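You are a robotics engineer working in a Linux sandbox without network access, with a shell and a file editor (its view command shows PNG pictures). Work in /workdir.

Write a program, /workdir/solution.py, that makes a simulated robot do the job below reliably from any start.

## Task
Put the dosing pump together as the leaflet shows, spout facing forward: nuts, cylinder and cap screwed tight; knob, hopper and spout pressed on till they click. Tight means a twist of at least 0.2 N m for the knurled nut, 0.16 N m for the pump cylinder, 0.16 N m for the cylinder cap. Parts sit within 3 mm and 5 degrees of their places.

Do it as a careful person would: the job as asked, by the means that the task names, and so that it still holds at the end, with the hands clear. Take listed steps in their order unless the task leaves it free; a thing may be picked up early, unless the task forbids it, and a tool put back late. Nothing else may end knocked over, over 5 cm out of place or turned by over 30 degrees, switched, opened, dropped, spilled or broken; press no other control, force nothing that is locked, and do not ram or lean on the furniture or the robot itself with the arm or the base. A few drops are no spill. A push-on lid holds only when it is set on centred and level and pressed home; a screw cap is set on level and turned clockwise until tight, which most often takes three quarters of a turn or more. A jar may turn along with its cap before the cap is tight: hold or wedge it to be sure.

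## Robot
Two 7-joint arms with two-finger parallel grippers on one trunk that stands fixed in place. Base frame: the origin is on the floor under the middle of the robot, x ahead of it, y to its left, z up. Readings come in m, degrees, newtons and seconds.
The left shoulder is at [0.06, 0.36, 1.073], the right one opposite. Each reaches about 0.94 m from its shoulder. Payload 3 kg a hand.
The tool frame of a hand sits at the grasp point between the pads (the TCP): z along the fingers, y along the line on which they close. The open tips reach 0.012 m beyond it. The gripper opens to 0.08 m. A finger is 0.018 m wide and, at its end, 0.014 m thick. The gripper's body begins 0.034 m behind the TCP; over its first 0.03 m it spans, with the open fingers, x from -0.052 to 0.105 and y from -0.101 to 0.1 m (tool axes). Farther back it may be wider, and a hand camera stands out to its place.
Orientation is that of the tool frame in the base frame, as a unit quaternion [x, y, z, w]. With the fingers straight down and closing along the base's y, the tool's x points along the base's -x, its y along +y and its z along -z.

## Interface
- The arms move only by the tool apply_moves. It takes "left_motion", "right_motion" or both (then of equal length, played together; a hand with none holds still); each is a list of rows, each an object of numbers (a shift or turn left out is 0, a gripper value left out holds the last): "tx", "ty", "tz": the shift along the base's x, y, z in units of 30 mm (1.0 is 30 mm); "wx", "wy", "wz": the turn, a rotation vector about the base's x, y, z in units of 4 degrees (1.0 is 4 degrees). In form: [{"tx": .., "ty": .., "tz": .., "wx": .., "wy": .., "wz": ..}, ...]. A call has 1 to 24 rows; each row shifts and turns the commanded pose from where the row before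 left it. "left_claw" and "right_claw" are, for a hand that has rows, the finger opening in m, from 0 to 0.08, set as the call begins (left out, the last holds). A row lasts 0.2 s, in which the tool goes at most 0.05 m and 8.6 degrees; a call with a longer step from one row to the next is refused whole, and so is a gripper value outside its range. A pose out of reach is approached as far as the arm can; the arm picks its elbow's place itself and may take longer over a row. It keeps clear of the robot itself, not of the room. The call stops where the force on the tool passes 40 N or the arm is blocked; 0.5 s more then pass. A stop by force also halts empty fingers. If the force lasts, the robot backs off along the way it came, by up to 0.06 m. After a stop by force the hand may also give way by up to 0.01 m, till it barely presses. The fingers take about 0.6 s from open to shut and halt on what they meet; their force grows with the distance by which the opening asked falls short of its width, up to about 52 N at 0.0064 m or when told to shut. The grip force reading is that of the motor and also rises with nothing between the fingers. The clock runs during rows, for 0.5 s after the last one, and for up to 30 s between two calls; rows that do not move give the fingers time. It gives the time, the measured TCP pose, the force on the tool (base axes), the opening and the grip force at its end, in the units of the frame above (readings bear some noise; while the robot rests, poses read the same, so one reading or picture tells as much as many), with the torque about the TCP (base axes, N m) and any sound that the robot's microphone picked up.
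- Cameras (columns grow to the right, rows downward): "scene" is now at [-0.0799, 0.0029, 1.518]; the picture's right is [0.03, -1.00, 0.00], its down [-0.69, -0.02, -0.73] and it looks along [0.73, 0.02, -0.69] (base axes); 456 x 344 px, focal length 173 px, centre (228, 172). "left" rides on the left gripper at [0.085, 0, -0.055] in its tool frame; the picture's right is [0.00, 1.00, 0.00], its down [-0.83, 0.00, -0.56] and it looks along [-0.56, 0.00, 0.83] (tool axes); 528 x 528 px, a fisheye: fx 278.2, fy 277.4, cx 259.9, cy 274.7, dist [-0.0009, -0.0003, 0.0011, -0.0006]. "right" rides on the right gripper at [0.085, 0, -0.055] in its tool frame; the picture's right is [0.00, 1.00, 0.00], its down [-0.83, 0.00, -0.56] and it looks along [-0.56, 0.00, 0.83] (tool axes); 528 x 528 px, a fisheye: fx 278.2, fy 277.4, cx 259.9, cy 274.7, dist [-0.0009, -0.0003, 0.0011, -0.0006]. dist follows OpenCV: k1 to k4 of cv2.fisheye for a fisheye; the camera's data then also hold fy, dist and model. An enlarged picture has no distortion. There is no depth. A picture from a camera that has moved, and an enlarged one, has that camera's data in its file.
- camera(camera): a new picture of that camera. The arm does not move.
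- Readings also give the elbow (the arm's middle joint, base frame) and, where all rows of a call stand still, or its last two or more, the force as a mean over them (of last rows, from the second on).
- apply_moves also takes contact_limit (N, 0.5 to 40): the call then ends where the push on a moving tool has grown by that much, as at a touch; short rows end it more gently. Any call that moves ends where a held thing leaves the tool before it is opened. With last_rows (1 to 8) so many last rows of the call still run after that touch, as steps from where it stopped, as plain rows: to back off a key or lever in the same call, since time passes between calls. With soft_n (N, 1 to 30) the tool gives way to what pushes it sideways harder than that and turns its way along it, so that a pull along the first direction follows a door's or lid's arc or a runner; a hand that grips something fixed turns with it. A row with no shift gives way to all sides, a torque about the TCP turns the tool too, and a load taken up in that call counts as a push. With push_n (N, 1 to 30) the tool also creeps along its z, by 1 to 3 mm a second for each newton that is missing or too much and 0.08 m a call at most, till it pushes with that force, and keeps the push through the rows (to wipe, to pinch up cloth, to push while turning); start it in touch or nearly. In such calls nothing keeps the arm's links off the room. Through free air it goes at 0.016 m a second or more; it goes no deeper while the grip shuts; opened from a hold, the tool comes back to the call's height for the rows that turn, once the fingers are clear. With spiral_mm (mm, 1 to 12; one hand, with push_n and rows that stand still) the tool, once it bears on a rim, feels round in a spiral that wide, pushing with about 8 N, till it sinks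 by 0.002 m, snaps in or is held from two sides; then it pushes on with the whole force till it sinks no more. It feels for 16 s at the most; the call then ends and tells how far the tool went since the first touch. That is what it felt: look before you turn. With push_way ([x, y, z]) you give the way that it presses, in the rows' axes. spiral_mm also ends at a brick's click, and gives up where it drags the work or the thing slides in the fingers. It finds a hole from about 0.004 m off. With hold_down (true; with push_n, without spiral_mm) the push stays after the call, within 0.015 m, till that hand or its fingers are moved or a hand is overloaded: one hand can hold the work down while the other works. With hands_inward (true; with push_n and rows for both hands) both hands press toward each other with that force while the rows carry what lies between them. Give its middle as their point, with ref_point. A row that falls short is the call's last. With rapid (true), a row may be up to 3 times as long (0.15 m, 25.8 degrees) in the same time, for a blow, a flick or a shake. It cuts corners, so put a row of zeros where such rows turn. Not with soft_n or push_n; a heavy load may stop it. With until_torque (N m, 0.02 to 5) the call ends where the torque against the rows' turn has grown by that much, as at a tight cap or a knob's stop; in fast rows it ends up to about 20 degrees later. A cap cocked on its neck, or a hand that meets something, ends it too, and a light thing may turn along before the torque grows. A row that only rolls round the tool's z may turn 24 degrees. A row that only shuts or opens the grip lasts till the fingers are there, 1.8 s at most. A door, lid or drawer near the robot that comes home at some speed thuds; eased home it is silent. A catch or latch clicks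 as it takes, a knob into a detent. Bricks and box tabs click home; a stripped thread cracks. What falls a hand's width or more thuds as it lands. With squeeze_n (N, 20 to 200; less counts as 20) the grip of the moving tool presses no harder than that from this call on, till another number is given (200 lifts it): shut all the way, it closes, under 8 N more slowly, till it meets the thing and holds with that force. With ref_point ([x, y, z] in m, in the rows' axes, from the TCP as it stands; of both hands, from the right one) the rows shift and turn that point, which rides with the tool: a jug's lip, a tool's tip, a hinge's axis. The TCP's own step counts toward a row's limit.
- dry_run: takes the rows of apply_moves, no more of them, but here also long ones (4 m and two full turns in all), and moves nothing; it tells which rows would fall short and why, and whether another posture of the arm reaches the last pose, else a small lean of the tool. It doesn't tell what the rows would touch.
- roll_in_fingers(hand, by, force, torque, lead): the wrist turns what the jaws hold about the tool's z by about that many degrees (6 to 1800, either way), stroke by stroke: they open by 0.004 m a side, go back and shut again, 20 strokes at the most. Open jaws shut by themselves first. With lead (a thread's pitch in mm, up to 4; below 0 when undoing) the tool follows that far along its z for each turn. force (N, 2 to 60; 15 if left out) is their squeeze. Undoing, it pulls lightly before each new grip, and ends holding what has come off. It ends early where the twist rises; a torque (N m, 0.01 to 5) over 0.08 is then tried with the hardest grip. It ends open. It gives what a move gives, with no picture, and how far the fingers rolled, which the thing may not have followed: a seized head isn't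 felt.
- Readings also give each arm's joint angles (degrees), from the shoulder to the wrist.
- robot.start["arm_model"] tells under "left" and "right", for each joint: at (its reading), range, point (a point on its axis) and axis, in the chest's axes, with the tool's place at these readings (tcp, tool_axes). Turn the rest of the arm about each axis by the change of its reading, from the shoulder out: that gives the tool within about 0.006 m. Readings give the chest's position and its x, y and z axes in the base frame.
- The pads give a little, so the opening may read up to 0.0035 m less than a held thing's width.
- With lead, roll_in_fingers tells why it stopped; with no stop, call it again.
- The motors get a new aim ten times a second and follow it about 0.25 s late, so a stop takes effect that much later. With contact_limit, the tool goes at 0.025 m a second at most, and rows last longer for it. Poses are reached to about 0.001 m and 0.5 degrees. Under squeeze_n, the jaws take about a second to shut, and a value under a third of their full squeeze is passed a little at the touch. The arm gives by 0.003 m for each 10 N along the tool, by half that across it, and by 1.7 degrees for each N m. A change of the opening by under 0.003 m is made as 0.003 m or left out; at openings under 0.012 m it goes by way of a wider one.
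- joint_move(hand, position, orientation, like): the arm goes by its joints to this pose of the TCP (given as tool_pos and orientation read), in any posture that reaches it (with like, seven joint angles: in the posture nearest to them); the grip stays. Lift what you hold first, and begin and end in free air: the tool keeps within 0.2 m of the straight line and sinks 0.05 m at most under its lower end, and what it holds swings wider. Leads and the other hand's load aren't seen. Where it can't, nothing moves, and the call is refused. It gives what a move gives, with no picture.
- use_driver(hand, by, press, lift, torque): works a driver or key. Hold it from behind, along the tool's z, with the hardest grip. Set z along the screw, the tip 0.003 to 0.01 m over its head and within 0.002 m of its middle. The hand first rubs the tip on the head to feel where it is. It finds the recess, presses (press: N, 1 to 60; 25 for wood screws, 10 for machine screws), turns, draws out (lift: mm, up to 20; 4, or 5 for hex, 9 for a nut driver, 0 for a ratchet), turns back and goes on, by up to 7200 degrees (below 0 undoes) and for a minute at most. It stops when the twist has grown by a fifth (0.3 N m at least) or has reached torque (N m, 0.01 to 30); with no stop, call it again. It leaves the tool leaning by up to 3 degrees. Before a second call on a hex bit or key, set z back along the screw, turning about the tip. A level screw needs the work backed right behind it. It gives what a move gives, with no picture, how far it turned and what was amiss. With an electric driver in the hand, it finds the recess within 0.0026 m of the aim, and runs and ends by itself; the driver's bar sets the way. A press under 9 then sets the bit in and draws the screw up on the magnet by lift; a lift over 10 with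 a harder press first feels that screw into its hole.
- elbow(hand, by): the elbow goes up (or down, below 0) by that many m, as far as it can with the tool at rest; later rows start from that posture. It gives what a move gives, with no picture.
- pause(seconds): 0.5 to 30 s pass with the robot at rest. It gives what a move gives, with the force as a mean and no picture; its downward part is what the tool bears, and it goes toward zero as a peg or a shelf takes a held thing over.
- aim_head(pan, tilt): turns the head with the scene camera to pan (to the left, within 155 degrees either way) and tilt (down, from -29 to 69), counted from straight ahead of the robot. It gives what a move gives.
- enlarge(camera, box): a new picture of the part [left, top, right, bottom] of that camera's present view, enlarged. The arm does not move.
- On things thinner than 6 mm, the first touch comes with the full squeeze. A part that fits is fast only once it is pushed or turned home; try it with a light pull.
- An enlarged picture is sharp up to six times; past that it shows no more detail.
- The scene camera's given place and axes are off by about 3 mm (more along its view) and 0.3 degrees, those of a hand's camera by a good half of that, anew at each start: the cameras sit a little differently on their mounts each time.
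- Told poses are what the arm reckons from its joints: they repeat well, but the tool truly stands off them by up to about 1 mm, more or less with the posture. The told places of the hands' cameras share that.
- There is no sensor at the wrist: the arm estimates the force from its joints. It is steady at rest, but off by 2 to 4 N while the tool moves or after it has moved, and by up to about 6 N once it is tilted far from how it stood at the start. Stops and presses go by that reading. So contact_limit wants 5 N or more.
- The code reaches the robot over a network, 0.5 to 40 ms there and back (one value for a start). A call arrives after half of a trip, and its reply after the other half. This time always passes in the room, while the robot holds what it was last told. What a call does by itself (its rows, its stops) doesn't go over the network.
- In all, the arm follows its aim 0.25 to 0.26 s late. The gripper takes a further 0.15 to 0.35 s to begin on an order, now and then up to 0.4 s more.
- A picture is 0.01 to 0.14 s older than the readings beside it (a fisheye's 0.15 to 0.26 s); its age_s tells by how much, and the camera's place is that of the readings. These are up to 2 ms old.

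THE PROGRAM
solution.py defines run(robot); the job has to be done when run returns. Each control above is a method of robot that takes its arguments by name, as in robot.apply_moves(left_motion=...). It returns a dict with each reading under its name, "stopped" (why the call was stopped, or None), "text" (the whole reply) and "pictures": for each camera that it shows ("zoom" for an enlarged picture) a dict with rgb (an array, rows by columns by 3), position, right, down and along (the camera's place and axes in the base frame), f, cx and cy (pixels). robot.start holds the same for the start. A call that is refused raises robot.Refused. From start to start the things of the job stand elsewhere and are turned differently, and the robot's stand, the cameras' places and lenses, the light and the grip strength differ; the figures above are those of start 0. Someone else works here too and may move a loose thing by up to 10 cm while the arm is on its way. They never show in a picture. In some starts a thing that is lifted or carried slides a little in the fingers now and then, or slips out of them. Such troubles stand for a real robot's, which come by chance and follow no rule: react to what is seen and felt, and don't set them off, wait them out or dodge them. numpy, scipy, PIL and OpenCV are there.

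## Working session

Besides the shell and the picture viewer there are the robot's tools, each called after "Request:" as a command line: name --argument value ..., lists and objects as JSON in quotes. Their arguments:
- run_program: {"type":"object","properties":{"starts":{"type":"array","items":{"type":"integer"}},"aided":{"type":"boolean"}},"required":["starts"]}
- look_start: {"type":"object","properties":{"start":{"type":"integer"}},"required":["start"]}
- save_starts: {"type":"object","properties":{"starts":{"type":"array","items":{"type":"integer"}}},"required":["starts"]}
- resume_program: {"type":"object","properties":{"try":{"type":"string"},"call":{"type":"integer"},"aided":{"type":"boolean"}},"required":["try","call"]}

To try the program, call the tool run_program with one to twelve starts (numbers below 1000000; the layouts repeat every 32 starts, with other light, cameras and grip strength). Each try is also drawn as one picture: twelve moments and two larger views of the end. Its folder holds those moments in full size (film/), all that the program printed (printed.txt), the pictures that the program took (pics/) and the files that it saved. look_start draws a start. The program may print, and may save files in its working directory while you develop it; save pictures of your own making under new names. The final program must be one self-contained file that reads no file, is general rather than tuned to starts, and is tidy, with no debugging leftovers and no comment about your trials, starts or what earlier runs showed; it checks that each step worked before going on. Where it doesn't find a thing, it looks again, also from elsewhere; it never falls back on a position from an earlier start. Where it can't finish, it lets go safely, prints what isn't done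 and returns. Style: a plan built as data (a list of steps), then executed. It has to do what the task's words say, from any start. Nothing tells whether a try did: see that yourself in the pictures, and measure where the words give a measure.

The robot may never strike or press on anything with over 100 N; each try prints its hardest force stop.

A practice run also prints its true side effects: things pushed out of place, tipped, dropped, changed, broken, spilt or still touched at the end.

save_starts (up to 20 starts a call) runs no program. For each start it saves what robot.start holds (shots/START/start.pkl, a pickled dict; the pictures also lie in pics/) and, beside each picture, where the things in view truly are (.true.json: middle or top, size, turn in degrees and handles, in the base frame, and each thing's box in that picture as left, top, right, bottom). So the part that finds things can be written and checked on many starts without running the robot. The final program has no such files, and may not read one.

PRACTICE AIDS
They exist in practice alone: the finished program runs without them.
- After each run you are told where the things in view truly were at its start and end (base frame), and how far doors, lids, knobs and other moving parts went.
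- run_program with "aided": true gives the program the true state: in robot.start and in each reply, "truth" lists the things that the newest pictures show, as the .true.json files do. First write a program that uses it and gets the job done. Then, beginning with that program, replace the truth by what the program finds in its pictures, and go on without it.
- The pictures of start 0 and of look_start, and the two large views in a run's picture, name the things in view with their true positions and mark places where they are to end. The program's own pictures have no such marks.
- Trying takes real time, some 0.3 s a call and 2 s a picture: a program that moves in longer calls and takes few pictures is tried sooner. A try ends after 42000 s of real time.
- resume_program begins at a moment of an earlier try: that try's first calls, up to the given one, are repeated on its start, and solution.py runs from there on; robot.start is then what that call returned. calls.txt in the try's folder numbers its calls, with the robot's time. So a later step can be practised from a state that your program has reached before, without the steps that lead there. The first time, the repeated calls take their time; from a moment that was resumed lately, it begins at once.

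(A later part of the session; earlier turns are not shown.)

```bash
cd /workdir && sed -n 1,520p dev/p3_job.py
```

```text
# ---------------------------------------------------------------- the parts and the bench

@dataclass(frozen=True)
class Grip:
    """How a kind of part is held, in mm, N and degrees."""
    height: float        # of the TCP over the part's foot
    width: float         # what the jaws read on it
    squeeze: float
    leans: tuple
    ways: tuple = (0,)   # the tool's yaws on the part
    shift: float = 0.0   # of the TCP from the part's axis, along the way
    spare: float = 10.5  # by how much the fingers may stay short of it
    waists: tuple = ()   # the heights at which it is taken from the side, if not the same

    def holds(self):
        """The tool's poses in the part's frame."""
        return [frame(turn("z", way) @ (self.shift, 0, self.height) * MM, pointing(way, lean) @ turn("z", flip))
                for way in self.ways for lean in self.leans for flip in (0, 180)]


FLAT, LOW, TALL = (0, -10, 10), (0, 10, 20), (0, 10, 20, 30, 40)
GRIPS = {
    "block": Grip(24, 48, 200, FLAT),
    "gasket": Grip(3, 47.4, 20, (0,)),
    "cover": Grip(20, 48, 200, FLAT),
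    "hopper": Grip(84, 54.6, 30, TALL, waists=(78,)),
    "knob": Grip(16, 24.7, 30, LOW),
    "spout": Grip(48.5, 18.5, 40, LOW, (45, 135), 5.5),
    "seat": Grip(22, 23, 30, LOW),
    "piston": Grip(85, 9.3, 30, TALL, waists=(50, 70)),
    "cylinder": Grip(68, 33.4, 30, TALL, waists=(45, 62)),
    "cap": Grip(17, 41, 30, LOW),
    "nut": Grip(16, 27, 30, LOW),
    "ball": Grip(18.5, 14.6, 20, (0,), spare=1),
}
PAIRED = ("seat", "ball", "nut")
# The rests that parts have in their trays: offset along the part, length, breadth and height (mm).
RESTS = {
    "ball": [(0, 24, 24, 5)],
    "spout": [(0, 24, 24, 10)],
    "hopper": [(0, 28, 28, 10)],
    "piston": [(0, 37, 37, 8)],
    "cylinder": [(0, 37, 37, 8)],
    "gasket": [(u, 10, 36, 12) for u in (-75, -25, 25, 75)],
}
STUD_STAGES = (74, 62)  # heights (mm) just under the studs' tips and under the step where their threads end


@dataclass(eq=False)
class Part:
    kind: str
    pose: np.ndarray
    fast: bool = False   # it has clicked home
    stray: bool = False  # it has left its place in the tray, and may rest in any posture
    snags: tuple = ()    # the tool's poses in which taking it has failed

    @property
    def model(self):
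        return MODELS[self.kind]

    @property
    def fallen(self):
        return tilt_of(self.pose) > 32

    @property
    def opening(self):
        """How wide the jaws are on the way to it."""
        return (GRIPS[self.kind].width + (12 if self.stray else 16 if self.model.length else 21)) * MM

    def spine(self):
        half = max(self.model.length / 2 - self.model.breadth, 0) / MM
        return lattice(np.linspace(-half, half, 1 + int(half / 10)), 0, 0)

    def core(self, levels):
        """Points in its own frame, on so many levels from its top down, that it keeps within its breadth of."""
        spine = lattice(0, (0, -20, -40), 0) if self.model.nozzle else self.spine()
        return (spine + UP * np.linspace(self.model.height, 0, levels)[:, None, None]).reshape(-1, 3)

    def hull(self):
        return (self.core(2)[:, None] + circle(8) * self.model.breadth).reshape(-1, 3)

    def posts(self, base=np.eye(4)):
        """Upright posts that cover it: rows of x, y, radius and top."""
        pose, breadth = base @ self.pose, self.model.breadth
        slope = np.hypot(*pose[:2, 2])
        core = self.core(1 + int(self.model.height * slope / (10 * MM)) + self.fallen)
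        radii = [self.model.shapes[0].radius_near(z, 6 * MM) if self.fallen and self.model.coat else breadth
                 for z in core[:, 2]]
        return [(x, y, radius, z + slope * radius) for (x, y, z), radius in zip(moved(pose, core), radii)]

    def holds(self):
        """The tool's poses, in its frame, in which it could be taken, sorted by how they lean to its axis."""
        grip = GRIPS[self.kind]
        if not self.fallen:
            turns = np.array([upright((0, 0, 0), yaw) for yaw in np.arange(0, 360, self.model.period or 15)])
            return [turns @ hold for hold in grip.holds()]
        level = inverse(self.pose) @ frame(place_of(self.pose), turn("ZY", (yaw_of(self.pose[:, 2:]), tilt_of(self.pose))))
        turns = np.array([level @ upright((0, 0, 0), yaw) for yaw in range(0, 360, 15)])
        grips = [replace(grip, leans=range(0, 51, 10))]
        grips += [replace(grip, leans=range(55, 121, 5), height=waist) for waist in grip.waists or [grip.height]]
        if self.model.squat:
            grips += [replace(grip, leans=range(125, 181, 5), height=self.model.height / MM - grip.height)]
        return [turns @ hold for each in grips for hold in replace(each, ways=(0,), shift=0).holds()]


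@dataclass
class Load:
    part: Part
    grip: np.ndarray  # the part's pose in the tool's frame
    goal: np.ndarray = None  # its pose, in the stand's frame, where it is to be let go, if it is to be mounted
    tries: int = 0


def flat(place):
    return complex(place[0], place[1])


def outside(pose, points, length=MODELS["tray"].length, breadth=2 * MODELS["tray"].breadth):
    """How far points of the table, given as complex numbers, lie outside a rectangle, such as a tray."""
    local = (points - flat(place_of(pose))) / flat(pose[:, 0])
    return np.maximum(np.abs(local.real) - length / 2, np.abs(local.imag) - breadth / 2)


def around(place, reach):
    return np.array([(place[0] - reach, place[0] + reach), (place[1] - reach, place[1] + reach)])


def group(shapes, paint=()):
    """Shapes that are fitted as one; they lie within the room of the finished pump."""
    return Model(shapes, paint, 0.0, 0.19, 0.06, 0.24)


class Bench:
    """What is known of the things on the table, and how the hands look for them."""

    def __init__(self, robot):
        self.hands = self.left, self.right = Hand(robot, "left", self), Hand(robot, "right", self)
        self.busy = None
        self.stand = None
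        self.stand_moved = False
        self.loose = []
        self.fitted = []  # with their poses in the stand's frame
        self.last_seen = {}
        self.misses = []  # sightings that a closer look didn't bear out
        self.trays = {}
        self.terraces = []  # low rectangles, each over those before it: pose, length, breadth and top
        self.front, self.back = 0.57, 1.0  # where the table begins, and where the leaflet may begin

    def site(self, u, height):
        return self.stand @ frame((u * MM, 0, height * MM))

    def posts(self, *without):
        posts = [post for part in self.loose if part not in without for post in part.posts()]
        if self.stand is not None:
            posts += [post for part in self.fitted if part not in without for post in part.posts(self.stand)]
            posts += [(x, y, 4 * MM, z) for x, y, z in moved(self.stand, lattice((-STUD, STUD), 0, 79))]
        return np.array(posts).reshape(-1, 4)

    def assembly(self, without=None):
        parts = [Placed(part.model, part.pose) for part in self.fitted if part is not without]
        return group([MODELS["stand"]] + parts, MODELS["stand"].paint)

    def in_tray(self, place, inset=0.0):
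        return any(outside(tray, flat(place)) < -inset for tray in self.trays.values())

    def headroom(self, points):
        """How far each set of points keeps above the table, the leaflet, the trays and the stand's plate."""
        spots = points[..., 0] + 1j * points[..., 1]
        ground = TABLE + 1.8 * np.maximum(spots.real - self.back, 0) * (np.abs(spots.imag) < 0.33)
        plate = [] if self.stand is None else [(self.stand, 244 * MM, 124 * MM, TABLE + MODELS["stand"].face)]
        for pose, length, breadth, top in self.terraces + plate:
            ground[outside(pose, spots, length, breadth) < 0] = top
        return (points[..., 2] - ground).min(-1)

    def floor(self, place):
        """The height on which a loose part lies there."""
        if self.in_tray(place):
            return TRAY
        if self.stand is None:
            return TABLE
        u, v, _ = np.abs(moved(inverse(self.stand), (*place[:2], 0)))
        layers = [Part("stand", frame())] + self.fitted
        return TABLE + max((part.pose[2, 3] + part.model.face for part in layers
                            if u < part.model.length / 2 and v < part.model.breadth), default=0.0)

    # ---- sharing the room

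    def use(self, hand):
        """Gives the room over the table to this hand."""
        if self.busy not in (hand, None):
            self.park(self.busy)
        self.busy = hand
        return hand

    @staticmethod
    def park(hand):
        place = np.array([0.5, 0.42 * hand.sign, 1.0])
        hand.travel(frame(place, pointing(hand.easy_yaw(place) + np.clip(hand.roll(hand.aim), -90, 90))))

    def overlook(self, spot):
        """Brings a free hand to where its camera overlooks this spot of the table."""
        hand = self.use(min(self.hands, key=lambda h: apart(h.shoulder, spot) + bool(h.load) - 0.1 * (h is self.busy)))
        way = np.array([spot[0] - 0.04, spot[1]]) - hand.shoulder[:2]
        way *= min(1.0, 0.76 / np.linalg.norm(way))
        hand.travel(frame((*hand.shoulder[:2] + way, 1.01), pointing(0)), claw=0.08)
        return hand

    def lookouts(self, near):
        """Looks from over this spot first, then from over all the others."""
        others = [(x, y) for x in (0.66, 0.84) for y in (-0.45, -0.2, 0.05, 0.3, 0.55)]
        for spot in [near] + sorted(others, key=lambda spot: apart(spot, near)):
            yield self.overlook(spot), around(spot, 0.17)

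    # ---- finding

    def note_tray(self, side, picture):
        area = around((0.75, picture.eye[1]), 0.18)
        seen = max((fit([picture], MODELS["tray"], guess @ upright((0, 0, 0), yaw))
                    for guess in upright_guesses(picture, MODELS["tray"], area, TABLE, np.arange(0, 180, 3.0), 3)
                    for yaw in (0, -1.5, 1.5)), key=lambda seen: seen.support * seen.colour ** 2, default=best([]))
        if seen.score < 0.15:
            raise Setback("no tray is in view")
        self.trays[side] = seen.pose
        self.terraces += [(seen.pose, 281 * MM, 241 * MM, TABLE + 11 * MM), (seen.pose, 264 * MM, 224 * MM, TRAY)]
        return seen.pose

    def note_rests(self, tray):
        for part in self.loose:
            if outside(tray, flat(place_of(part.pose))) < 0:
                pose = part.pose if part.model.length else frame(place_of(part.pose), tray[:3, :3])
                self.terraces += [(pose @ frame((u * MM, 0, 0)), length * MM, breadth * MM, TRAY + height * MM)
                                  for u, length, breadth, height in RESTS.get(part.kind, ())]

    def note_front(self, picture):
        xs = np.arange(0.45, 0.65, 3 * MM)
        plan, shown = picture.plan(xs, picture.eye[1] + np.arange(-0.2, 0.2, 5 * MM), TABLE)
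        on_table = (likeness(plan, "table") * shown).mean(1)
        self.front = xs[np.argmax(on_table[4:] - on_table[:-4]) + 2]

    def missing(self, kind):
        known = self.loose + self.fitted + [hand.load.part for hand in self.hands if hand.load]
        return (2 if kind in PAIRED else 1) - sum(part.kind == kind for part in known)

    def scan(self, hand, kinds, area, stray=False):
        """Notes the parts of these kinds within the area that aren't known yet."""
        area[0] = np.clip(area[0], self.front, self.back + 0.05)
        if MODELS[kinds[0]].length:
            views = [(hand.view(), area)]
        else:
            heights = np.array([TABLE, TRAY + max(MODELS[kind].height for kind in kinds)]) / MM
            halves = [[(low, (low + high) / 2), ((low + high) / 2, high)] for low, high in area]
            tiles = [np.array([xs, ys]) for xs in halves[0] for ys in halves[1]]
            views = [(hand.closeup(lattice(*(tile + (-0.02, 0.02)) / MM, heights)), tile) for tile in tiles]
        eye = views[0][0].eye
        for kind in kinds:
            floor = (lambda _: TRAY + 12 * MM) if kind == "gasket" and not stray else self.floor
            sightings = [seen for picture, tile in views for seen in
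                         (detect_stray if stray else detect)(picture, MODELS[kind], tile, floor)]
            for seen in sorted(sightings, key=lambda seen: -seen.score - 0.25 * self.in_tray(seen.pose[:, 3], 20 * MM)):
                part, posts = Part(kind, seen.pose, stray=stray), self.posts()
                face = moved(part.pose, UP * part.model.face)
                in_the_clear = gaps(np.linspace(face, eye, 60), posts[posts[:, 3] > face[2] - 6 * MM]) > 3 * MM
                mistaken = any(miss.kind == kind and alike(miss.pose, part.pose, 8 * MM, 25) for miss in self.misses)
                if seen.score > (0.45 if stray else 0.3) and in_the_clear and not mistaken and self.missing(kind):
                    self.loose.insert(0 if stray else len(self.loose), part)

    def find(self, kind):
        """A loose part of this kind; while one is missing, the table is searched for it."""
        if self.missing(kind):
            for hand, area in self.lookouts(self.last_seen.get(kind, (0.76, 0.35 if MODELS[kind].length else -0.25))):
                self.scan(hand, [kind], area, stray=True)
                if not self.missing(kind):
                    break
        for part in self.loose:
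            if part.kind == kind:
                return part
        self.misses.clear()
        raise Setback(f"the {kind} is nowhere to be seen")

    def fit_stand(self, picture, guess, without=None):
        """Fits the stand with what is on it, from a few turns of the guess."""
        model, spread = self.assembly(without), (5 * MM, 5 * MM, 0.3 * MM, 0.02, 0.02, 2)
        return max((fit([picture], model, guess @ upright((0, 0, 0), yaw), spread, 6 * MM) for yaw in (0, -1.6, 1.6)),
                   key=lambda seen: seen.support)

    def find_stand(self):
        known = [] if self.stand is None else [self.stand]
        for hand, area in self.lookouts(place_of(known[0]) if known else (0.75, 0.06)):
            picture = hand.view()
            poses = known + upright_guesses(picture, MODELS["stand"], area, TABLE, np.arange(0, 360, 4.0), 3)
            seen = best(self.fit_stand(picture, pose) for pose in poses)
            if seen.score > 0.35:
                self.stand, self.stand_moved = upright((*seen.pose[:2, 3], TABLE), yaw_of(seen.pose)), False
                return
        raise Setback("the stand is nowhere to be seen")

    # ---- measuring from close by

    def measure_loose(self, hand, part):
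        """Measures a part from over it, and forgets it if it is gone."""
        model, before = part.model, part.pose
        picture, middle = hand.closeup(model.box(before, 20 * MM)), middle_of(model, before)
        if part.stray:
            found = detect_stray(picture, model, around(middle, 20 * MM), self.floor)
            if part.kind != "ball":
                found.append(fit_fallen(picture, model, before, self.floor))
        else:
            yaws = yaw_of(before) + np.arange(-12, 13, 4)
            found = detect(picture, model, around(middle, 20 * MM), lambda _: before[2, 3], yaws, 2)
            found.append(fit([picture], model, before))
        twins = [other.pose for other in self.loose if other.kind == part.kind and other is not part]
        seen = best(seen for seen in found if not any(alike(seen.pose, twin, 8 * MM, 180) for twin in twins))
        self.last_seen[part.kind] = middle
        if seen.score < (0.45 if part.stray else 0.33):
            self.loose.remove(part)
            self.misses.append(part)
            raise Setback(f"the {part.kind} is not where it was")
        part.pose = turned_like(model, seen.pose, before)
        if not part.stray:
            part.pose[2, 3] = before[2, 3]
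        if apart(middle, middle_of(model, part.pose)) > 8 * MM or np.linalg.norm(difference(before, part.pose)[1]) > 14:
            part.stray = True
            raise Setback(f"the {part.kind} lies otherwise than thought")

    @staticmethod
    def measure_load(hand):
        """Measures how the part sits in the fingers, where it may have slid or swung."""
        model, guess = hand.load.part.model, hand.pose @ hand.load.grip
        picture = hand.closeup(model.box(guess, 12 * MM))
        tilt = 2.5 if hand.load.part.stray else max(0.3, model.height / (80 * MM))
        if model.length:
            spread = (3 * MM, 0.5 * MM, 3 * MM, 0.3, 3, 0.5)
            changes = [(0, 0, z * MM, 0, swing, 0) for z in (0, -4, -8) for swing in (0, -3, 3)]
        else:
            spread = (2 * MM, 2 * MM, 0.05 * MM, tilt, tilt, 3 if model.period else 1e-3)
            changes = [(0, 0, z * MM, 0, 0, 0) for z in (0, 2, 3, 4, *range(-2, -11, -1))]

        def merit(seen):
            shift = (place_of(seen.pose) - place_of(guess)) / MM
            return seen.support - 0.08 * np.hypot(*shift[:2]) - 0.05 * (abs(shift[2]) > 1.5)

        seen = max((fit([picture], model, guess @ twist(change), spread, 2 * MM) for change in changes), key=merit)
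        if seen.support < 0.25:
            raise Setback(f"the {hand.load.part.kind} can't be made out in the fingers")
        hand.load.grip = inverse(hand.pose) @ aim_nozzle(picture, model, seen, 25).pose

    def measure_stand(self, hand, points, without=None):
        """Measures the stand, with what is on it, by the edges near these points; gives the picture."""
        picture = hand.closeup(points)
        if hand.load:
            picture.screens.append(Placed(hand.load.part.model, hand.pose @ hand.load.grip))
        if without:
            picture.screens.append(Placed(without.model, self.stand @ without.pose))
        seen = self.fit_stand(picture, self.stand, without)
        if seen.support < 0.33:
            self.stand_moved = True
            raise Setback("the stand is not where it was")
        self.stand = upright((*seen.pose[:2, 3], TABLE), yaw_of(seen.pose))
        return picture

    def inspect(self, hand, part):
        """Where a part truly sits on the stand, from over it; None if it isn't there."""
        self.measure_stand(hand, part.model.box(self.stand @ part.pose, 18 * MM), without=part)
        model, expected = part.model, self.stand @ part.pose
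        picture = hand.closeup(model.box(expected, 18 * MM))
        if part.kind == "ball":
            crown = replace(model, paint=model.paint[:1])
            return expected if colour_agreement(picture, crown, expected) > 0.15 else None
        picture.screens.append(Placed(self.assembly(part), self.stand))
        spread = (MM, MM, 3 * MM, 1, 3 if model.length else 1, 3 if model.period else 1e-3)
        changes = [(0, 0, z * MM, 0, swing, 0) for z in (0, 4, 8, 13, 19, 26)
                   for swing in ((0, -3, 3) if model.length and z else (0,))]
        seen = max((fit([picture], model, expected @ twist(change), spread, 3 * MM) for change in changes),
                   key=lambda seen: seen.support - 0.05 * apart(place_of(seen.pose), place_of(expected)) / MM)
        seen = aim_nozzle(picture, model, seen, 35)
        return seen.pose if seen.support > (0.45 if seen.colour > 0.3 else 0.6) else None

    # ---- after a setback

    def recover(self):
        """Frees the working hand, notes where a load that it has lost may be, and finds the stand if need be."""
        hand = self.busy
        if hand is None:
            return
        load = hand.load
        if load and abs(hand.width - GRIPS[load.part.kind].width * MM) > 3 * MM:
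            self.last_seen[load.part.kind], hand.load = place_of(hand.pose), None
            if load.goal is not None and alike(hand.pose @ load.grip, self.stand @ load.goal, 8 * MM, 15):
                self.fitted.append(Part(load.part.kind, load.goal))
        if not hand.load:
            hand.move(claw=hand.width + 12 * MM, still=1)
        hand.move(hand.within_reach(raised(hand.pose, 30 * MM)), contact_limit=20, still=2)
        hand.resume_aim()
        if self.stand_moved:
            self.find_stand()


# ---------------------------------------------------------------- taking parts up and setting them down

def shortfall(bench, part, poses):
    """How far the fingers have to stay back from these poses to keep clear of the ground."""
    tips = np.vstack([finger_points(width)[:12] for width in (part.opening, GRIPS[part.kind].width * MM)])
    back = np.zeros(len(poses))
    for _ in range(2):
        lacking = 1.2 * MM - bench.headroom(carried(drawn_back(poses, back), tips))
        back += np.maximum(lacking, 0) / np.maximum(-poses[:, 2, 2], 0.3)
    return back


def cost_of_taking(bench, hand, part, holds, posts):
    poses, grip = part.pose @ holds, GRIPS[part.kind]
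    back = shortfall(bench, part, poses)
    cost = hand.drawbacks(drawn_back(poses, back), part.opening, posts, moved(part.pose, UP * part.model.face))
    for snag in part.snags:
        cost += 6 * (poses[:, :3, 1] @ snag[:3, 1]) ** 12
    return cost + (back / (7 * MM)) ** 2 + lack(-back, -grip.spare * MM, 0.4 * MM) + np.abs(hand.roll(poses) - hand.wrist) / 200


def pick_up(bench, hand, part, hold):
    grip = GRIPS[part.kind]
    over = 110 if part.model.length else 60 if part.fallen else 45
    bench.use(hand).travel(raised(part.pose @ hold, over * MM), claw=part.opening)
    bench.measure_loose(hand, part)
    grasp = drawn_back(part.pose @ hold, shortfall(bench, part, (part.pose @ hold)[None])[0])
    near = frame(15 * MM * (UP - grasp[2, 1] * grasp[:3, 1])) @ grasp
    hand.move(raised(near, (30 if part.stray else 15) * MM))
    try:
        hand.move(near, grasp, contact_limit=8)
        if (place_of(part.pose @ hold) - place_of(hand.pose)) @ grasp[:3, 2] > (grip.spare + 2.5) * MM:
            raise Setback(f"the fingers met something on the way to the {part.kind}")
        hand.close_on(grip.width * MM, grip.squeeze)
    except Setback:
        part.stray, part.snags = True, (*part.snags, grasp)
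        raise
    held = inverse(hand.pose) @ part.pose
    held[1, 3] -= moved(held, UP * hold[2, 3])[1]
    bench.loose.remove(part)
    hand.load = Load(part, held)
    hand.rise(20 * MM, stride=10 * MM)


def free_spots(bench, hand, part):
    """The roomiest flat places in and between the trays that the hand reaches, with a cost for each."""
    cell, (right, left) = 5 * MM, sorted(tray[1, 3] for tray in bench.trays.values())
    xs, ys = np.arange(bench.front, bench.back, cell), np.arange(right - 0.18, left + 0.18, cell)
    grid = np.stack(np.broadcast_arrays(xs[:, None], ys[None, :], 0.0), -1)
    ground, spots = -bench.headroom(grid[:, :, None]), grid[..., 0] + 1j * grid[..., 1]
    in_tray = np.min([outside(tray, spots) for tray in bench.trays.values()], 0) < 0
    free = (ground < TRAY + MM) & (in_tray | ((right < ys) & (ys < left)))
    for x, y, radius, _ in bench.posts(part):
        free &= np.abs(spots - complex(x, y)) > radius + 8 * MM
    room = cell * cv2.distanceTransform(np.pad(free, 1).astype(np.uint8), cv2.DIST_L2, 5)[1:-1, 1:-1] - part.model.breadth
    cost = (lack(room, 30 * MM, 12 * MM) + lack(room, 8 * MM, MM) + 1.0 * ~in_tray - room / (50 * MM)
            + lack(-np.abs(spots - flat(hand.shoulder)), -0.68, 35 * MM) + ~in_tray * lack(xs - bench.front, 0.1, 0.02)[:, None])
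    found = []
    for _ in range(16 if part.model.length else 6):
        index = np.unravel_index(np.argmin(cost), cost.shape)
        found.append((grid[index] + UP * ground[index], cost[index]))
        cost[np.abs(spots - spots[index]) < 40 * MM] = np.inf
    return found


def way_down(bench, hand, part, grip, spots):
    """The cost and the tool's pose of the best way to let go of a part that is held so.

    It is to stand; where the hand can't lean far enough for that, it is laid with its top toward the arm."""
    model, posts, width = part.model, bench.posts(part), (GRIPS[part.kind].width + 10) * MM
    erect = np.degrees(np.arctan2(-grip[0, 2], -grip[2, 2]))
    places = np.array([upright(place, yaw) for place, _ in spots for yaw in range(0, 360, 15)])
    fixed = np.repeat([cost for _, cost in spots], 24)
    options = [(np.inf, None)]
    for lying in (0, -90, 90) if model.coat else (0,):
        for slant in (0, -8, 8, -16, 16, -24, 24) if model.squat and model.coat else (0,):
            lean = wrapped(erect + lying + slant)
            if not -82 < lean < 35 or abs(lean) > abs(lean - slant):
                continue
            poses = places @ resting(model, np.zeros(3), pointing(0, lean) @ grip[:3, :3])
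            tools = poses @ inverse(grip)
            drop = np.max([0 * fixed, 8 * MM - bench.headroom(carried(tools, BODY_POINTS)),
                           MM - bench.headroom(carried(tools, finger_points(width)))], 0)
            tools[:, 2, 3] += drop
            hull = carried(poses, part.hull())
            cost = (fixed + hand.drawbacks(tools, width, posts) + (slant / 11) ** 2 + abs(lean) / 40
                    + (drop / (5 * MM if model.squat or model.length or lying else 1.5 * MM)) ** 2
                    + lack(gaps(hull, posts), 22 * MM, 4 * MM)
                    + lack(hand.reach_to_spare(drawn_back(tools, 20 * MM)), 8 * MM, 3 * MM)
                    + sum(12 * (np.linalg.norm(tools[:, :3, 3] - snag[:3, 3], axis=1) < 30 * MM) for snag in part.snags))
            if lying:
                top = poses[:, 0, 2] + 1j * poses[:, 1, 2]
                cost += 18 + (np.angle(top / flat(hand.shoulder - spots[0][0]), deg=True) / 45) ** 2
            elif model.period:
                yaws = np.degrees(np.arctan2(poses[:, 1, 0], poses[:, 0, 0]))
                cost += lack(-np.abs(wrapped(yaws - yaw_of(bench.stand), model.period)), -60, 20 if model.length else 100)
                cost += lack(bench.headroom(hull), -MM, 0.5 * MM)
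            options.append((cost.min(), tools[np.argmin(cost)]))
    return min(options, key=lambda option: option[0])


def set_down(bench, hand):
    """Lets go of the hand's load on a free spot."""
    part, grip = hand.load.part, hand.load.grip
    _, goal = way_down(bench, hand, part, grip, free_spots(bench, hand, part))
    if goal is None:
        raise Setback(f"the {part.kind} can't be set down")
    part.snags += (goal,)
    above = raised(frame(place_of(goal), pointing(heading(goal))), 80 * MM)
    bench.use(hand).travel(above)
    hand.travel(raised(goal, 35 * MM))
    hand.move(raised(goal, -MM), contact_limit=8, still=1)
    if hand.pose[2, 3] > goal[2, 3] + 15 * MM:
        raise Setback(f"the {part.kind} met something on its way down")
    pose, hand.load = hand.pose @ grip, None
    if tilt_of(pose) < 45:
        pose = resting(part.model, np.r_[middle_of(part.model, pose)[:2], bench.floor(place_of(pose))], levelled(pose)[:3, :3])
    bench.loose.insert(0, Part(part.kind, pose, stray=True))
    hand.move(claw=hand.width + 12 * MM, still=1)
    clear = drawn_back(hand.aim, 20 * MM)
    hand.move(clear, raised(clear, 20 * MM + part.model.height), firmly=True)
```

```bash
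cd /workdir && sed -n '521,$p' dev/p3_job.py
```

```text
    hand.travel(raised(frame(place_of(hand.aim), above[:3, :3]), 0))


def best_move(bench, part, posts):
    """The cost, the hand and the hold of the best way to take a part up and set it down better."""
    options = [(np.inf, None, None)]
    for hand in bench.hands:
        picks = []
        for holds in part.holds():
            poses = part.pose @ holds
            holds = holds[(poses[:, 2, 2] < -0.55) & (hand.reach_to_spare(poses) > 0)]
            if len(holds):
                cost = cost_of_taking(bench, hand, part, holds, posts)
                picks.append((cost.min(), holds[np.argmin(cost)]))
        spots = free_spots(bench, hand, part) if picks else None
        for cost, hold in sorted(picks, key=lambda pick: pick[0]):
            if cost < min(6 * HOPELESS, *(option[0] for option in options)):
                grasp = drawn_back(hold, shortfall(bench, part, (part.pose @ hold)[None])[0])
                options.append((cost + way_down(bench, hand, part, inverse(grasp), spots)[0], hand, hold))
    return min(options, key=lambda option: option[0])


def rearrange(bench, part):
    """Sets down better a part that can't be mounted from where it lies, or else moves what is in its way."""
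    cost, hand, hold = best_move(bench, part, bench.posts(part))
    options = [(cost, part, hand, hold)]
    for other in bench.loose if cost > 1.5 * HOPELESS else ():
        if other is not part and apart(place_of(other.pose), place_of(part.pose)) < 0.15:
            then = best_move(bench, part, bench.posts(part, other))[0]
            if then < cost - 15:
                first, hand, hold = best_move(bench, other, bench.posts(other))
                options.append((first + then + 5, other, hand, hold))
    cost, chosen, hand, hold = min(options, key=lambda option: option[0])
    if cost > 8 * HOPELESS:
        bench.loose.remove(part)
        bench.misses.append(part)
        raise Setback(f"no hand gets at the {part.kind}")
    pick_up(bench, hand, chosen, hold)
    set_down(bench, hand)


# ---------------------------------------------------------------- steps

class Survey:
    """Calibrates the cameras and finds the trays, the parts and the stand."""

    def __str__(self):
        return "finding the parts"

    def do(self, bench):
        for hand, plates in ((bench.right, False), (bench.left, True)):
            bench.use(hand).travel(frame((0.72, 0.39 if plates else -0.22, 1.02), pointing(0)), claw=0.08)
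            hand.calibrate()
            view = hand.view()
            bench.note_front(view)
            kinds = [kind for kind in GRIPS if bool(MODELS[kind].length) == plates]
            tray = bench.note_tray(hand.side, view)
            bench.scan(hand, kinds, around(place_of(tray), 0.14))
            bench.note_rests(tray)
        bench.find_stand()
        corners = [MODELS["stand"].box(bench.stand, 0), MODELS["tray"].box(bench.trays["right"], 0)]
        bench.back = np.max(corners, (0, 1))[0] + 30 * MM


class BringNear:
    """Draws the stand by its studs to where the arms can work on it with the tool upright.

    Points of the table are complex numbers here. A stand that is pulled by one stud trails
    behind it like a cart, with TRAIL for its wheelbase."""
    TRAIL = 0.2
    SIDES = np.array([-1, 1])[:, None, None]
    WAYS = np.exp(1j * np.radians(np.arange(0, 360, 15)))[:, None]
    LENGTHS = np.arange(1, 11) * 0.02
    RIM = np.r_[np.add.outer((-60j, 60j), np.linspace(-120, 120, 13)).ravel(),
                np.add.outer((-120, 120), np.linspace(-40j, 40j, 5)).ravel()] * MM

    def __str__(self):
        return "bringing the stand within reach"

    def room(self, bench, centres, axes):
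        """How far the stand keeps from the trays, from parts outside them and from tipping over the table's edge."""
        rim = centres[..., None] + axes[..., None] * self.RIM
        strays = [post for part in bench.loose if part.pose[2, 3] < TRAY for post in part.posts()]
        return np.min([15 * MM + 3 * (rim.real.min(-1) - bench.front)]
                      + [outside(tray, rim).min(-1) for tray in bench.trays.values()]
                      + [np.abs(rim - flat(post)).min(-1) - post[2] for post in strays], 0)

    @staticmethod
    def awkwardness(bench, cover, centres, axes):
        """The cost of working on the stand there: for reach and for turning the cover to fit it."""
        left, right = bench.hands
        studs = np.max([np.abs(centres + u * MM * axes - flat(right.shoulder)) for u in (-STUD, STUD)], 0)
        rolls = [np.angle(axis / (centre - flat(left.shoulder)), deg=True) + 45
                 for centre, axis in ((centres, axes), (flat(place_of(cover)), flat(cover[:, 0])))]
        return (lack(-studs, -0.775, 5 * MM) + lack(-np.abs(centres - flat(left.shoulder)), -0.77, 5 * MM)
                + np.min([strain(rolls[0] + flip) + strain(rolls[1] + flip) for flip in (0, 180)], 0).clip(0, 14))

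    def pulls(self, bench, centre, axis):
        """Where each pull (by side, way and length) takes the stand, and what it costs."""
        end = axis * self.SIDES
        angle = np.angle(end / self.WAYS)
        after = self.WAYS * np.exp(2j * np.arctan(np.tan(angle / 2) * np.exp(-self.LENGTHS / self.TRAIL)))
        start = centre + STUD * MM * end
        finish = start + self.WAYS * self.LENGTHS
        centres, axes = finish - STUD * MM * after, after * self.SIDES
        wanted = min(15 * MM, self.room(bench, np.array(centre), np.array(axis)))
        tightest = np.minimum.accumulate(self.room(bench, centres, axes), -1)
        stretch = np.min([np.maximum(np.abs(start - flat(hand.shoulder)), np.abs(finish - flat(hand.shoulder)))
                          for hand in bench.hands], 0)
        cost = (3 + 8 * self.LENGTHS + lack(tightest, wanted, 4 * MM) + lack(-stretch, -0.785, 4 * MM)
                + lack(-np.abs(angle), -1.8, 0.2))
        return np.stack([centres, axes, cost], -1).reshape(-1, 3)

    def best_pull(self, bench):
        """The stud and the shift that begin the best way of up to three pulls; None if the stand may stay."""
        cover = bench.find("cover").pose
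        centre, axis = flat(place_of(bench.stand)), flat(bench.stand[:, 0])
        least, choice = self.awkwardness(bench, cover, centre, axis), None
        ends = self.pulls(bench, centre, axis)
        firsts = np.arange(len(ends))
        for pulls_left in (2, 1, 0):
            costs, awkward = ends[:, 2].real, self.awkwardness(bench, cover, ends[:, 0], ends[:, 1])
            index = np.argmin(costs + awkward)
            if costs[index] + awkward[index] < least:
                least, choice = costs[index] + awkward[index], firsts[index]
            order = [i for i in np.argsort(costs + 0.3 * np.sqrt(awkward))[:20000] if costs[i] + 3 < least]
            if not order or not pulls_left:
                break
            cells = np.round(ends[order, 0] / 0.025) + 1000 * np.round(np.angle(ends[order, 1]) / 0.2)
            order = np.array(order)[np.sort(np.unique(cells, return_index=True)[1])[:150]]
            ends = np.vstack([self.pulls(bench, *ends[i, :2]) + (0, 0, costs[i]) for i in order])
            firsts = np.repeat(firsts[order], len(ends) // len(order))
        if choice is None:
            return None
        side, way, length = np.unravel_index(choice, (2, len(self.WAYS), len(self.LENGTHS)))
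        shift = self.WAYS[way, 0] * self.LENGTHS[length]
        return STUD * self.SIDES[side, 0, 0], np.array([shift.real, shift.imag, 0])

    @staticmethod
    def pull(bench, u, shift):
        stud, posts = place_of(bench.site(u, 60)), bench.posts()
        posts = posts[np.linalg.norm(posts[:, :2] - stud[:2], axis=1) > MM]
        poses = np.array([frame(stud, pointing(yaw)) for yaw in range(0, 360, 10)])
        across = np.abs(poses[:, :3, 0] @ shift) / np.linalg.norm(shift)
        costs = np.array([np.max([hand.drawbacks(frame(share * shift) @ poses, 0.04, posts) for share in (0, 0.5, 1)], 0)
                          + 2 * across + np.abs(hand.roll(poses) - hand.wrist) / 200 + 2 * (hand is not bench.busy)
                          for hand in bench.hands])
        which, index = np.unravel_index(np.argmin(costs), costs.shape)
        hand = bench.use(bench.hands[which])
        hand.travel(raised(poses[index], 60 * MM), claw=0.04)
        bench.measure_stand(hand, stud + lattice((-60, 60), (-60, 60), (-46, 19)))
        grasp = frame(place_of(bench.site(u, 60)), poses[index, :3, :3])
        if hand.move(raised(grasp, 40 * MM), grasp, contact_limit=8):
            raise Setback("the fingers met something on the way to the stud")
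        hand.close_on(7.5 * MM, 200)
        hand.move(raised(grasp, 8 * MM), frame(shift + 8 * MM * UP) @ grasp, contact_limit=36)
        hand.move(frame((*hand.aim[:2, 3], grasp[2, 3]), grasp[:3, :3]), stride=4 * MM)
        hand.move(claw=0.04, still=1)
        bench.stand = frame(place_of(hand.pose) - place_of(grasp)) @ bench.stand
        hand.rise(45 * MM)

    def do(self, bench):
        for _ in range(6):
            pull = self.best_pull(bench)
            if pull is None:
                return
            self.pull(bench, *pull)
            bench.find_stand()


def best_of(bench, poses, width, posts, watched=None):
    """The hand, and which of these tool poses, with the fewest drawbacks."""
    costs = np.array([hand.drawbacks(poses, width, posts, watched) + np.abs(hand.roll(poses) - hand.wrist) / 100
                      + 5 * (hand is not bench.busy) for hand in bench.hands])
    which, index = np.unravel_index(np.argmin(costs), costs.shape)
    if costs.min() > 2 * HOPELESS:
        raise Setback("no hand gets there")
    return bench.use(bench.hands[which]), index


def hand_over(bench, part, height, width, above=35):
    """Brings a hand upright over a fitted part and measures the stand there.

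    Gives the hand, and its pose with the TCP on the part's axis at this height (mm) over the table."""
    u = part.pose[0, 3] / MM
    poses = np.array([frame(place_of(bench.site(u, height)), pointing(yaw)) for yaw in range(0, 360, 5)])
    hand, index = best_of(bench, poses, width, bench.posts(part), moved(bench.stand @ part.pose, UP * part.model.height))
    hand.travel(raised(poses[index], above * MM), claw=width)
    bench.measure_stand(hand, part.model.box(bench.stand @ part.pose, 18 * MM), without=part)
    return hand, frame(place_of(bench.site(u, height)), poses[index, :3, :3])


def push_down(bench, part, depths):
    """Pushes on a fitted part with the fingertips, by these further depths (mm) or till it clicks."""
    top = (part.pose[2, 3] + part.model.height) / MM
    hand, pose = hand_over(bench, part, top + 12, max(0, GRIPS[part.kind].width - 16) * MM)
    hand.settle(raised(pose, 12 * MM))
    hand.clicked, bias = False, hand.force
    hand.rise(-16 * MM, contact_limit=8)
    for depth in depths:
        giving = np.clip(hand.force - bias, -10, 10) * (0.15 * MM, 0.15 * MM, 0)
        if hand.clicked or hand.move(frame(giving - depth * MM * UP) @ hand.aim, stride=9 * MM, firmly=True):
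            break
    hand.move(frame((*hand.aim[:2, 3], pose[2, 3] + 35 * MM), hand.aim[:3, :3]), still=2)
    hand.resume_aim()
    return hand.clicked


class Align:
    """Turns a part about its axis till it faces the stand's front; once it has clicked, it won't turn."""

    def __str__(self):
        return "turning it to face forward"

    def do(self, bench, part):
        grip, holds = GRIPS[part.kind], np.vstack(part.holds())
        for _ in range(0 if part.fast else 3):
            hand, index = best_of(bench, bench.stand @ part.pose @ holds, part.opening, bench.posts(part))
            hand.travel(raised(bench.stand @ part.pose @ holds[index], 40 * MM), claw=part.opening)
            seen, wanted = bench.inspect(hand, part), bench.stand @ part.pose
            error = 0 if seen is None else wrapped(yaw_of(seen) - yaw_of(wanted))
            if abs(error) < 2:
                return
            grasp = wanted @ upright((0, 0, 0), error) @ holds[index]
            hand.move(raised(grasp, 25 * MM))
            if hand.move(grasp, contact_limit=8):
                raise Setback(f"the fingers met something on the way to the {part.kind}")
            hand.close_on(grip.width * MM, grip.squeeze)
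            hand.move(wanted @ holds[index], still=1)
            hand.move(claw=hand.width + 10 * MM, still=1)


class Press:
    """Presses a part on till it clicks."""

    def __str__(self):
        return "pressing it on"

    def do(self, bench, part):
        part.fast = part.fast or push_down(bench, part, (4, 4, 4, 3, 9))
        if not part.fast:
            raise Setback(f"the {part.kind} didn't click")


@dataclass
class Screw:
    """Runs a part down its thread in long strokes of the wrist, then tightens it to the torque."""
    height: float   # of the TCP over the table, mm
    degrees: float  # about how far it turns
    pitch: float
    torque: float
    STROKE = 264

    def __str__(self):
        return "screwing it tight"

    def do(self, bench, part):
        opening = (GRIPS[part.kind].width + 10) * MM
        hand, pose = hand_over(bench, part, self.height, opening)
        hand.move(raised(pose, 25 * MM))
        hand.settle(pose)
        back = hand.wrist - self.STROKE / 2
        for _ in range(int(self.degrees / self.STROKE) + 1):
            hand.spin(back, claw=opening)
            back = -self.STROKE
            if hand.spin(self.STROKE, claw=0, squeeze_n=22, until_torque=0.45):
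                break
        hand.spin(hand.wrist, claw=opening)
        tight = any(hand.screw_home(self.torque, self.pitch) for _ in range(3))
        hand.rise(40 * MM, claw=opening, still=2)
        hand.resume_aim()
        if not tight:
            raise Setback(f"the {part.kind} didn't come tight")


@dataclass
class Mount:
    """Brings a part to its place; heights are those of its foot over the table, in mm."""
    kind: str
    u: float        # its place along the stand
    entry: float    # where it meets what guides it
    release: float  # where it is let go
    home: float     # where it ends
    finish: tuple = ()  # what is done to it then
    pin: str = ""   # the pin that it is aimed at, if it goes over one
    slack: float = 2.5  # how far over its home it may stay

    def __str__(self):
        side = "" if self.u == 0 else " on the IN side" if self.u < 0 else " on the OUT side"
        return ", ".join([f"setting the {self.kind} in{side}", *map(str, self.finish)])

    def choose(self, bench, part):
        """The cost, the hand, its hold and the part's turn at its place that have the fewest drawbacks."""
        grip, posts = GRIPS[self.kind], bench.posts(part)
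        options = [(np.inf,)]
        for hand in () if part.fallen else bench.hands:
            for holds in part.holds():
                picks, places = part.pose @ holds, bench.site(self.u, self.release) @ holds
                if min(hand.reach_to_spare(picks).max(), hand.reach_to_spare(places).max()) < 0:
                    continue
                picking = cost_of_taking(bench, hand, part, holds, posts) + abs(lean_of(holds[0])) / 12
                placing = hand.drawbacks(places, (grip.width + 10) * MM, posts, place_of(bench.site(self.u, self.entry)))
                cost = picking[:, None] + placing + np.abs(hand.roll(picks)[:, None] - hand.roll(places)) / 100
                i, j = np.unravel_index(np.argmin(cost), cost.shape)
                options.append((cost[i, j], hand, holds[i], holds[j] @ inverse(holds[i])))
        return min(options, key=lambda option: option[0])

    def take(self, bench):
        for bearable in HOPELESS * np.array([1, 2, 2, 2]):
            part = bench.find(self.kind)
            cost, *choice = self.choose(bench, part)
            if cost < bearable:
                hand, hold, turning = choice
                pick_up(bench, hand, part, hold)
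                hand.load.goal = frame((self.u * MM, 0, self.release * MM)) @ turning
                return hand
            rearrange(bench, part)
        raise Setback(f"no hand can take the {self.kind} to its place")

    def aim(self, bench, hand):
        """Carries the part over its place, and measures both; gives the part's pose at the entry."""
        load, model = hand.load, MODELS[self.kind]
        entry = raised(load.goal, (self.entry - self.release) * MM)
        hover = raised(bench.stand @ entry, 25 * MM)
        if model.length:
            hover = min((hover @ frame((0, side * 65 * MM, -8 * MM)) for side in (-1, 1)),
                        key=lambda pose: apart(place_of(pose), hand.shoulder))
        hand.travel(hover @ inverse(load.grip))
        bench.measure_load(hand)
        if model.length:
            picture = bench.measure_stand(hand, model.box(bench.site(0, 14), 30 * MM))
        else:
            picture = bench.measure_stand(hand, moved(bench.stand @ entry, lattice((-32, 32), (-32, 32), -8)))
        entry = bench.stand @ entry
        if self.pin:
            pin = min((bench.site(u, self.entry) for u in ((-STUD, STUD) if model.length else [self.u])),
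                      key=lambda pose: apart(place_of(pose), picture.eye))
            tip = fit([picture], group([PINS[self.pin]]), pin, (1.5 * MM, 1.5 * MM, 0.03 * MM, 0.3, 0.3, 1e-3), 2 * MM)
            if tip.support > 0.35:
                entry[:2, 3] += tip.pose[:2, 3] - pin[:2, 3]
        return entry

    def lower(self, bench, hand, pose, height):
        """Lowers the part from a pose to a height (mm), and wiggles it off what it catches on.

        Gives the pose into which its guides have led it, or None if it stays caught."""
        part, bottom, caught = hand.load.part, TABLE + height * MM, pose[2, 3]

        def tool_at(z):
            return frame((*pose[:2, 3], z), pose[:3, :3]) @ inverse(hand.load.grip)

        for radius, swinging in ((2, True), (2, False), (3, True), (3, False), (0, False)):
            hand.move(tool_at(bottom - 1.2 * MM), contact_limit=14 if part.model.length else 9, still=1)
            if part.model.length:
                bench.measure_load(hand)
            now = hand.pose @ hand.load.grip
            spine = moved(now, part.spine())
            highest, low_end = spine[:, 2].max(), spine[np.argmin(spine[:, 2])]
            if highest < caught - 1.5 * MM:
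                pose, caught = levelled(now), highest
            if highest < bottom + 1.8 * MM:
                return pose
            if radius:
                hand.move(tool_at(highest + 0.5 * MM), contact_limit=25)
                one_end_in = highest > low_end[2] + 2.5 * MM
                hand.wiggle(4 * MM, radius * MM, low_end if swinging and one_end_in else None, contact_limit=25)
        return None

    def set_in(self, bench):
        hand = bench.busy
        if hand.load and (hand.load.goal is None or hand.load.tries == 2):
            set_down(bench, hand)
        if not hand.load:
            hand = self.take(bench)
        hand.load.tries += 1
        entry, plate = self.aim(bench, hand), MODELS[self.kind].length > 0
        if plate:
            hand.move(raised(entry, 17 * MM) @ inverse(hand.load.grip))
        hand.settle(raised(entry, 4 * MM) @ inverse(hand.load.grip))
        hand.clicked, pose = False, entry
        for height in (*(STUD_STAGES if plate else ()), self.release):
            pose = self.lower(bench, hand, pose, height)
            if pose is None:
                hand.rise(entry[2, 3] + 8 * MM - (hand.pose @ hand.load.grip)[2, 3], contact_limit=25)
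                raise Setback(f"the {self.kind} didn't go in")
        part = Part(self.kind, hand.load.goal, hand.clicked)
        bench.fitted.append(part)
        hand.load = None
        hand.move(claw=hand.width + 10 * MM, still=1)
        hand.rise((110 if plate else 35) * MM, still=2)
        hand.resume_aim()
        return part

    def check(self, bench, part):
        """Makes sure that the part is at home; else it counts as loose, or as lost."""
        part.pose[2, 3] = self.home * MM
        seen = bench.inspect(bench.busy, part)
        if seen is None:
            bench.fitted.remove(part)
            bench.last_seen[self.kind] = place_of(bench.stand @ part.pose)
            raise Setback(f"the {self.kind} is not at its place")
        if moved(seen, part.spine())[:, 2].max() > TABLE + (self.home + self.slack) * MM:
            if not self.finish:
                bench.fitted.remove(part)
                bench.loose.insert(0, Part(self.kind, seen))
            raise Setback(f"the {self.kind} sits too high")
        if part.model.nozzle and abs(wrapped(yaw_of(seen) - yaw_of(bench.stand))) > 5:
            raise Setback(f"the {self.kind} doesn't face forward")

    def do(self, bench):
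        part = next((part for part in bench.fitted if part.kind == self.kind and abs(part.pose[0, 3] - self.u * MM) < MM), None)
        if part is None:
            part = self.set_in(bench)
        elif not self.finish:
            hand_over(bench, part, self.entry + 30, 0.08, 70 if part.model.length else 0)
        for action in self.finish:
            action.do(bench, part)
        self.check(bench, part)


SCREW_NUT = Screw(height=84, degrees=2200, pitch=1.25, torque=0.3)
SCREW_CYLINDER = Screw(height=128, degrees=720, pitch=1.5, torque=0.25)
SCREW_CAP = Screw(height=144, degrees=720, pitch=1.5, torque=0.25)
PLAN = [
    Survey(),
    BringNear(),
    Mount("block", 0, entry=79, release=14, home=14, pin="stud"),
    Mount("seat", -PORT, entry=44, release=38, home=26),
    Mount("seat", PORT, entry=44, release=38, home=26),
    Mount("ball", -PORT, entry=47, release=47, home=32),
    Mount("ball", PORT, entry=47, release=47, home=32),
    Mount("gasket", 0, entry=79, release=55.5, home=44, pin="stud", slack=9),
    Mount("cover", 0, entry=79, release=47, home=47, pin="stud"),
    Mount("nut", -STUD, entry=79, release=75, home=67, pin="stud", finish=(SCREW_NUT,)),
    Mount("nut", STUD, entry=79, release=75, home=67, pin="stud", finish=(SCREW_NUT,)),
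    Mount("cylinder", 0, entry=67, release=61, home=57, finish=(SCREW_CYLINDER,)),
    Mount("piston", 0, entry=133, release=72, home=72),
    Mount("cap", 0, entry=172, release=128, home=124, pin="rod", finish=(SCREW_CAP,)),
    Mount("knob", 0, entry=172, release=165, home=164, pin="rod", finish=(Press(),)),
    Mount("hopper", -PORT, entry=67, release=58, home=57, finish=(Press(),)),
    Mount("spout", PORT, entry=67, release=58, home=57, finish=(Align(), Press())),
]
ATTEMPTS = 10


def carry_out(step, bench, refused):
    """Does a step, with further attempts after setbacks; tells whether it is done."""
    for attempt in range(ATTEMPTS):
        try:
            if attempt:
                bench.recover()
            step.do(bench)
            return True
        except (Setback, refused) as trouble:
            print(f"Setback in {step}: {trouble}")
    return False


def run(robot):
    bench = Bench(robot)
    remaining = list(PLAN)
    while remaining and carry_out(remaining[0], bench, robot.Refused):
        print(f"Done: {remaining.pop(0)}")
    for step in remaining:
        print(f"Not done: {step}")
    try:
        if remaining:
            bench.recover()
        if bench.busy and bench.busy.load:
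            set_down(bench, bench.busy)
        bench.use(None)
    except (Setback, robot.Refused) as trouble:
        print(f"Not done: taking the hands away ({trouble})")
```

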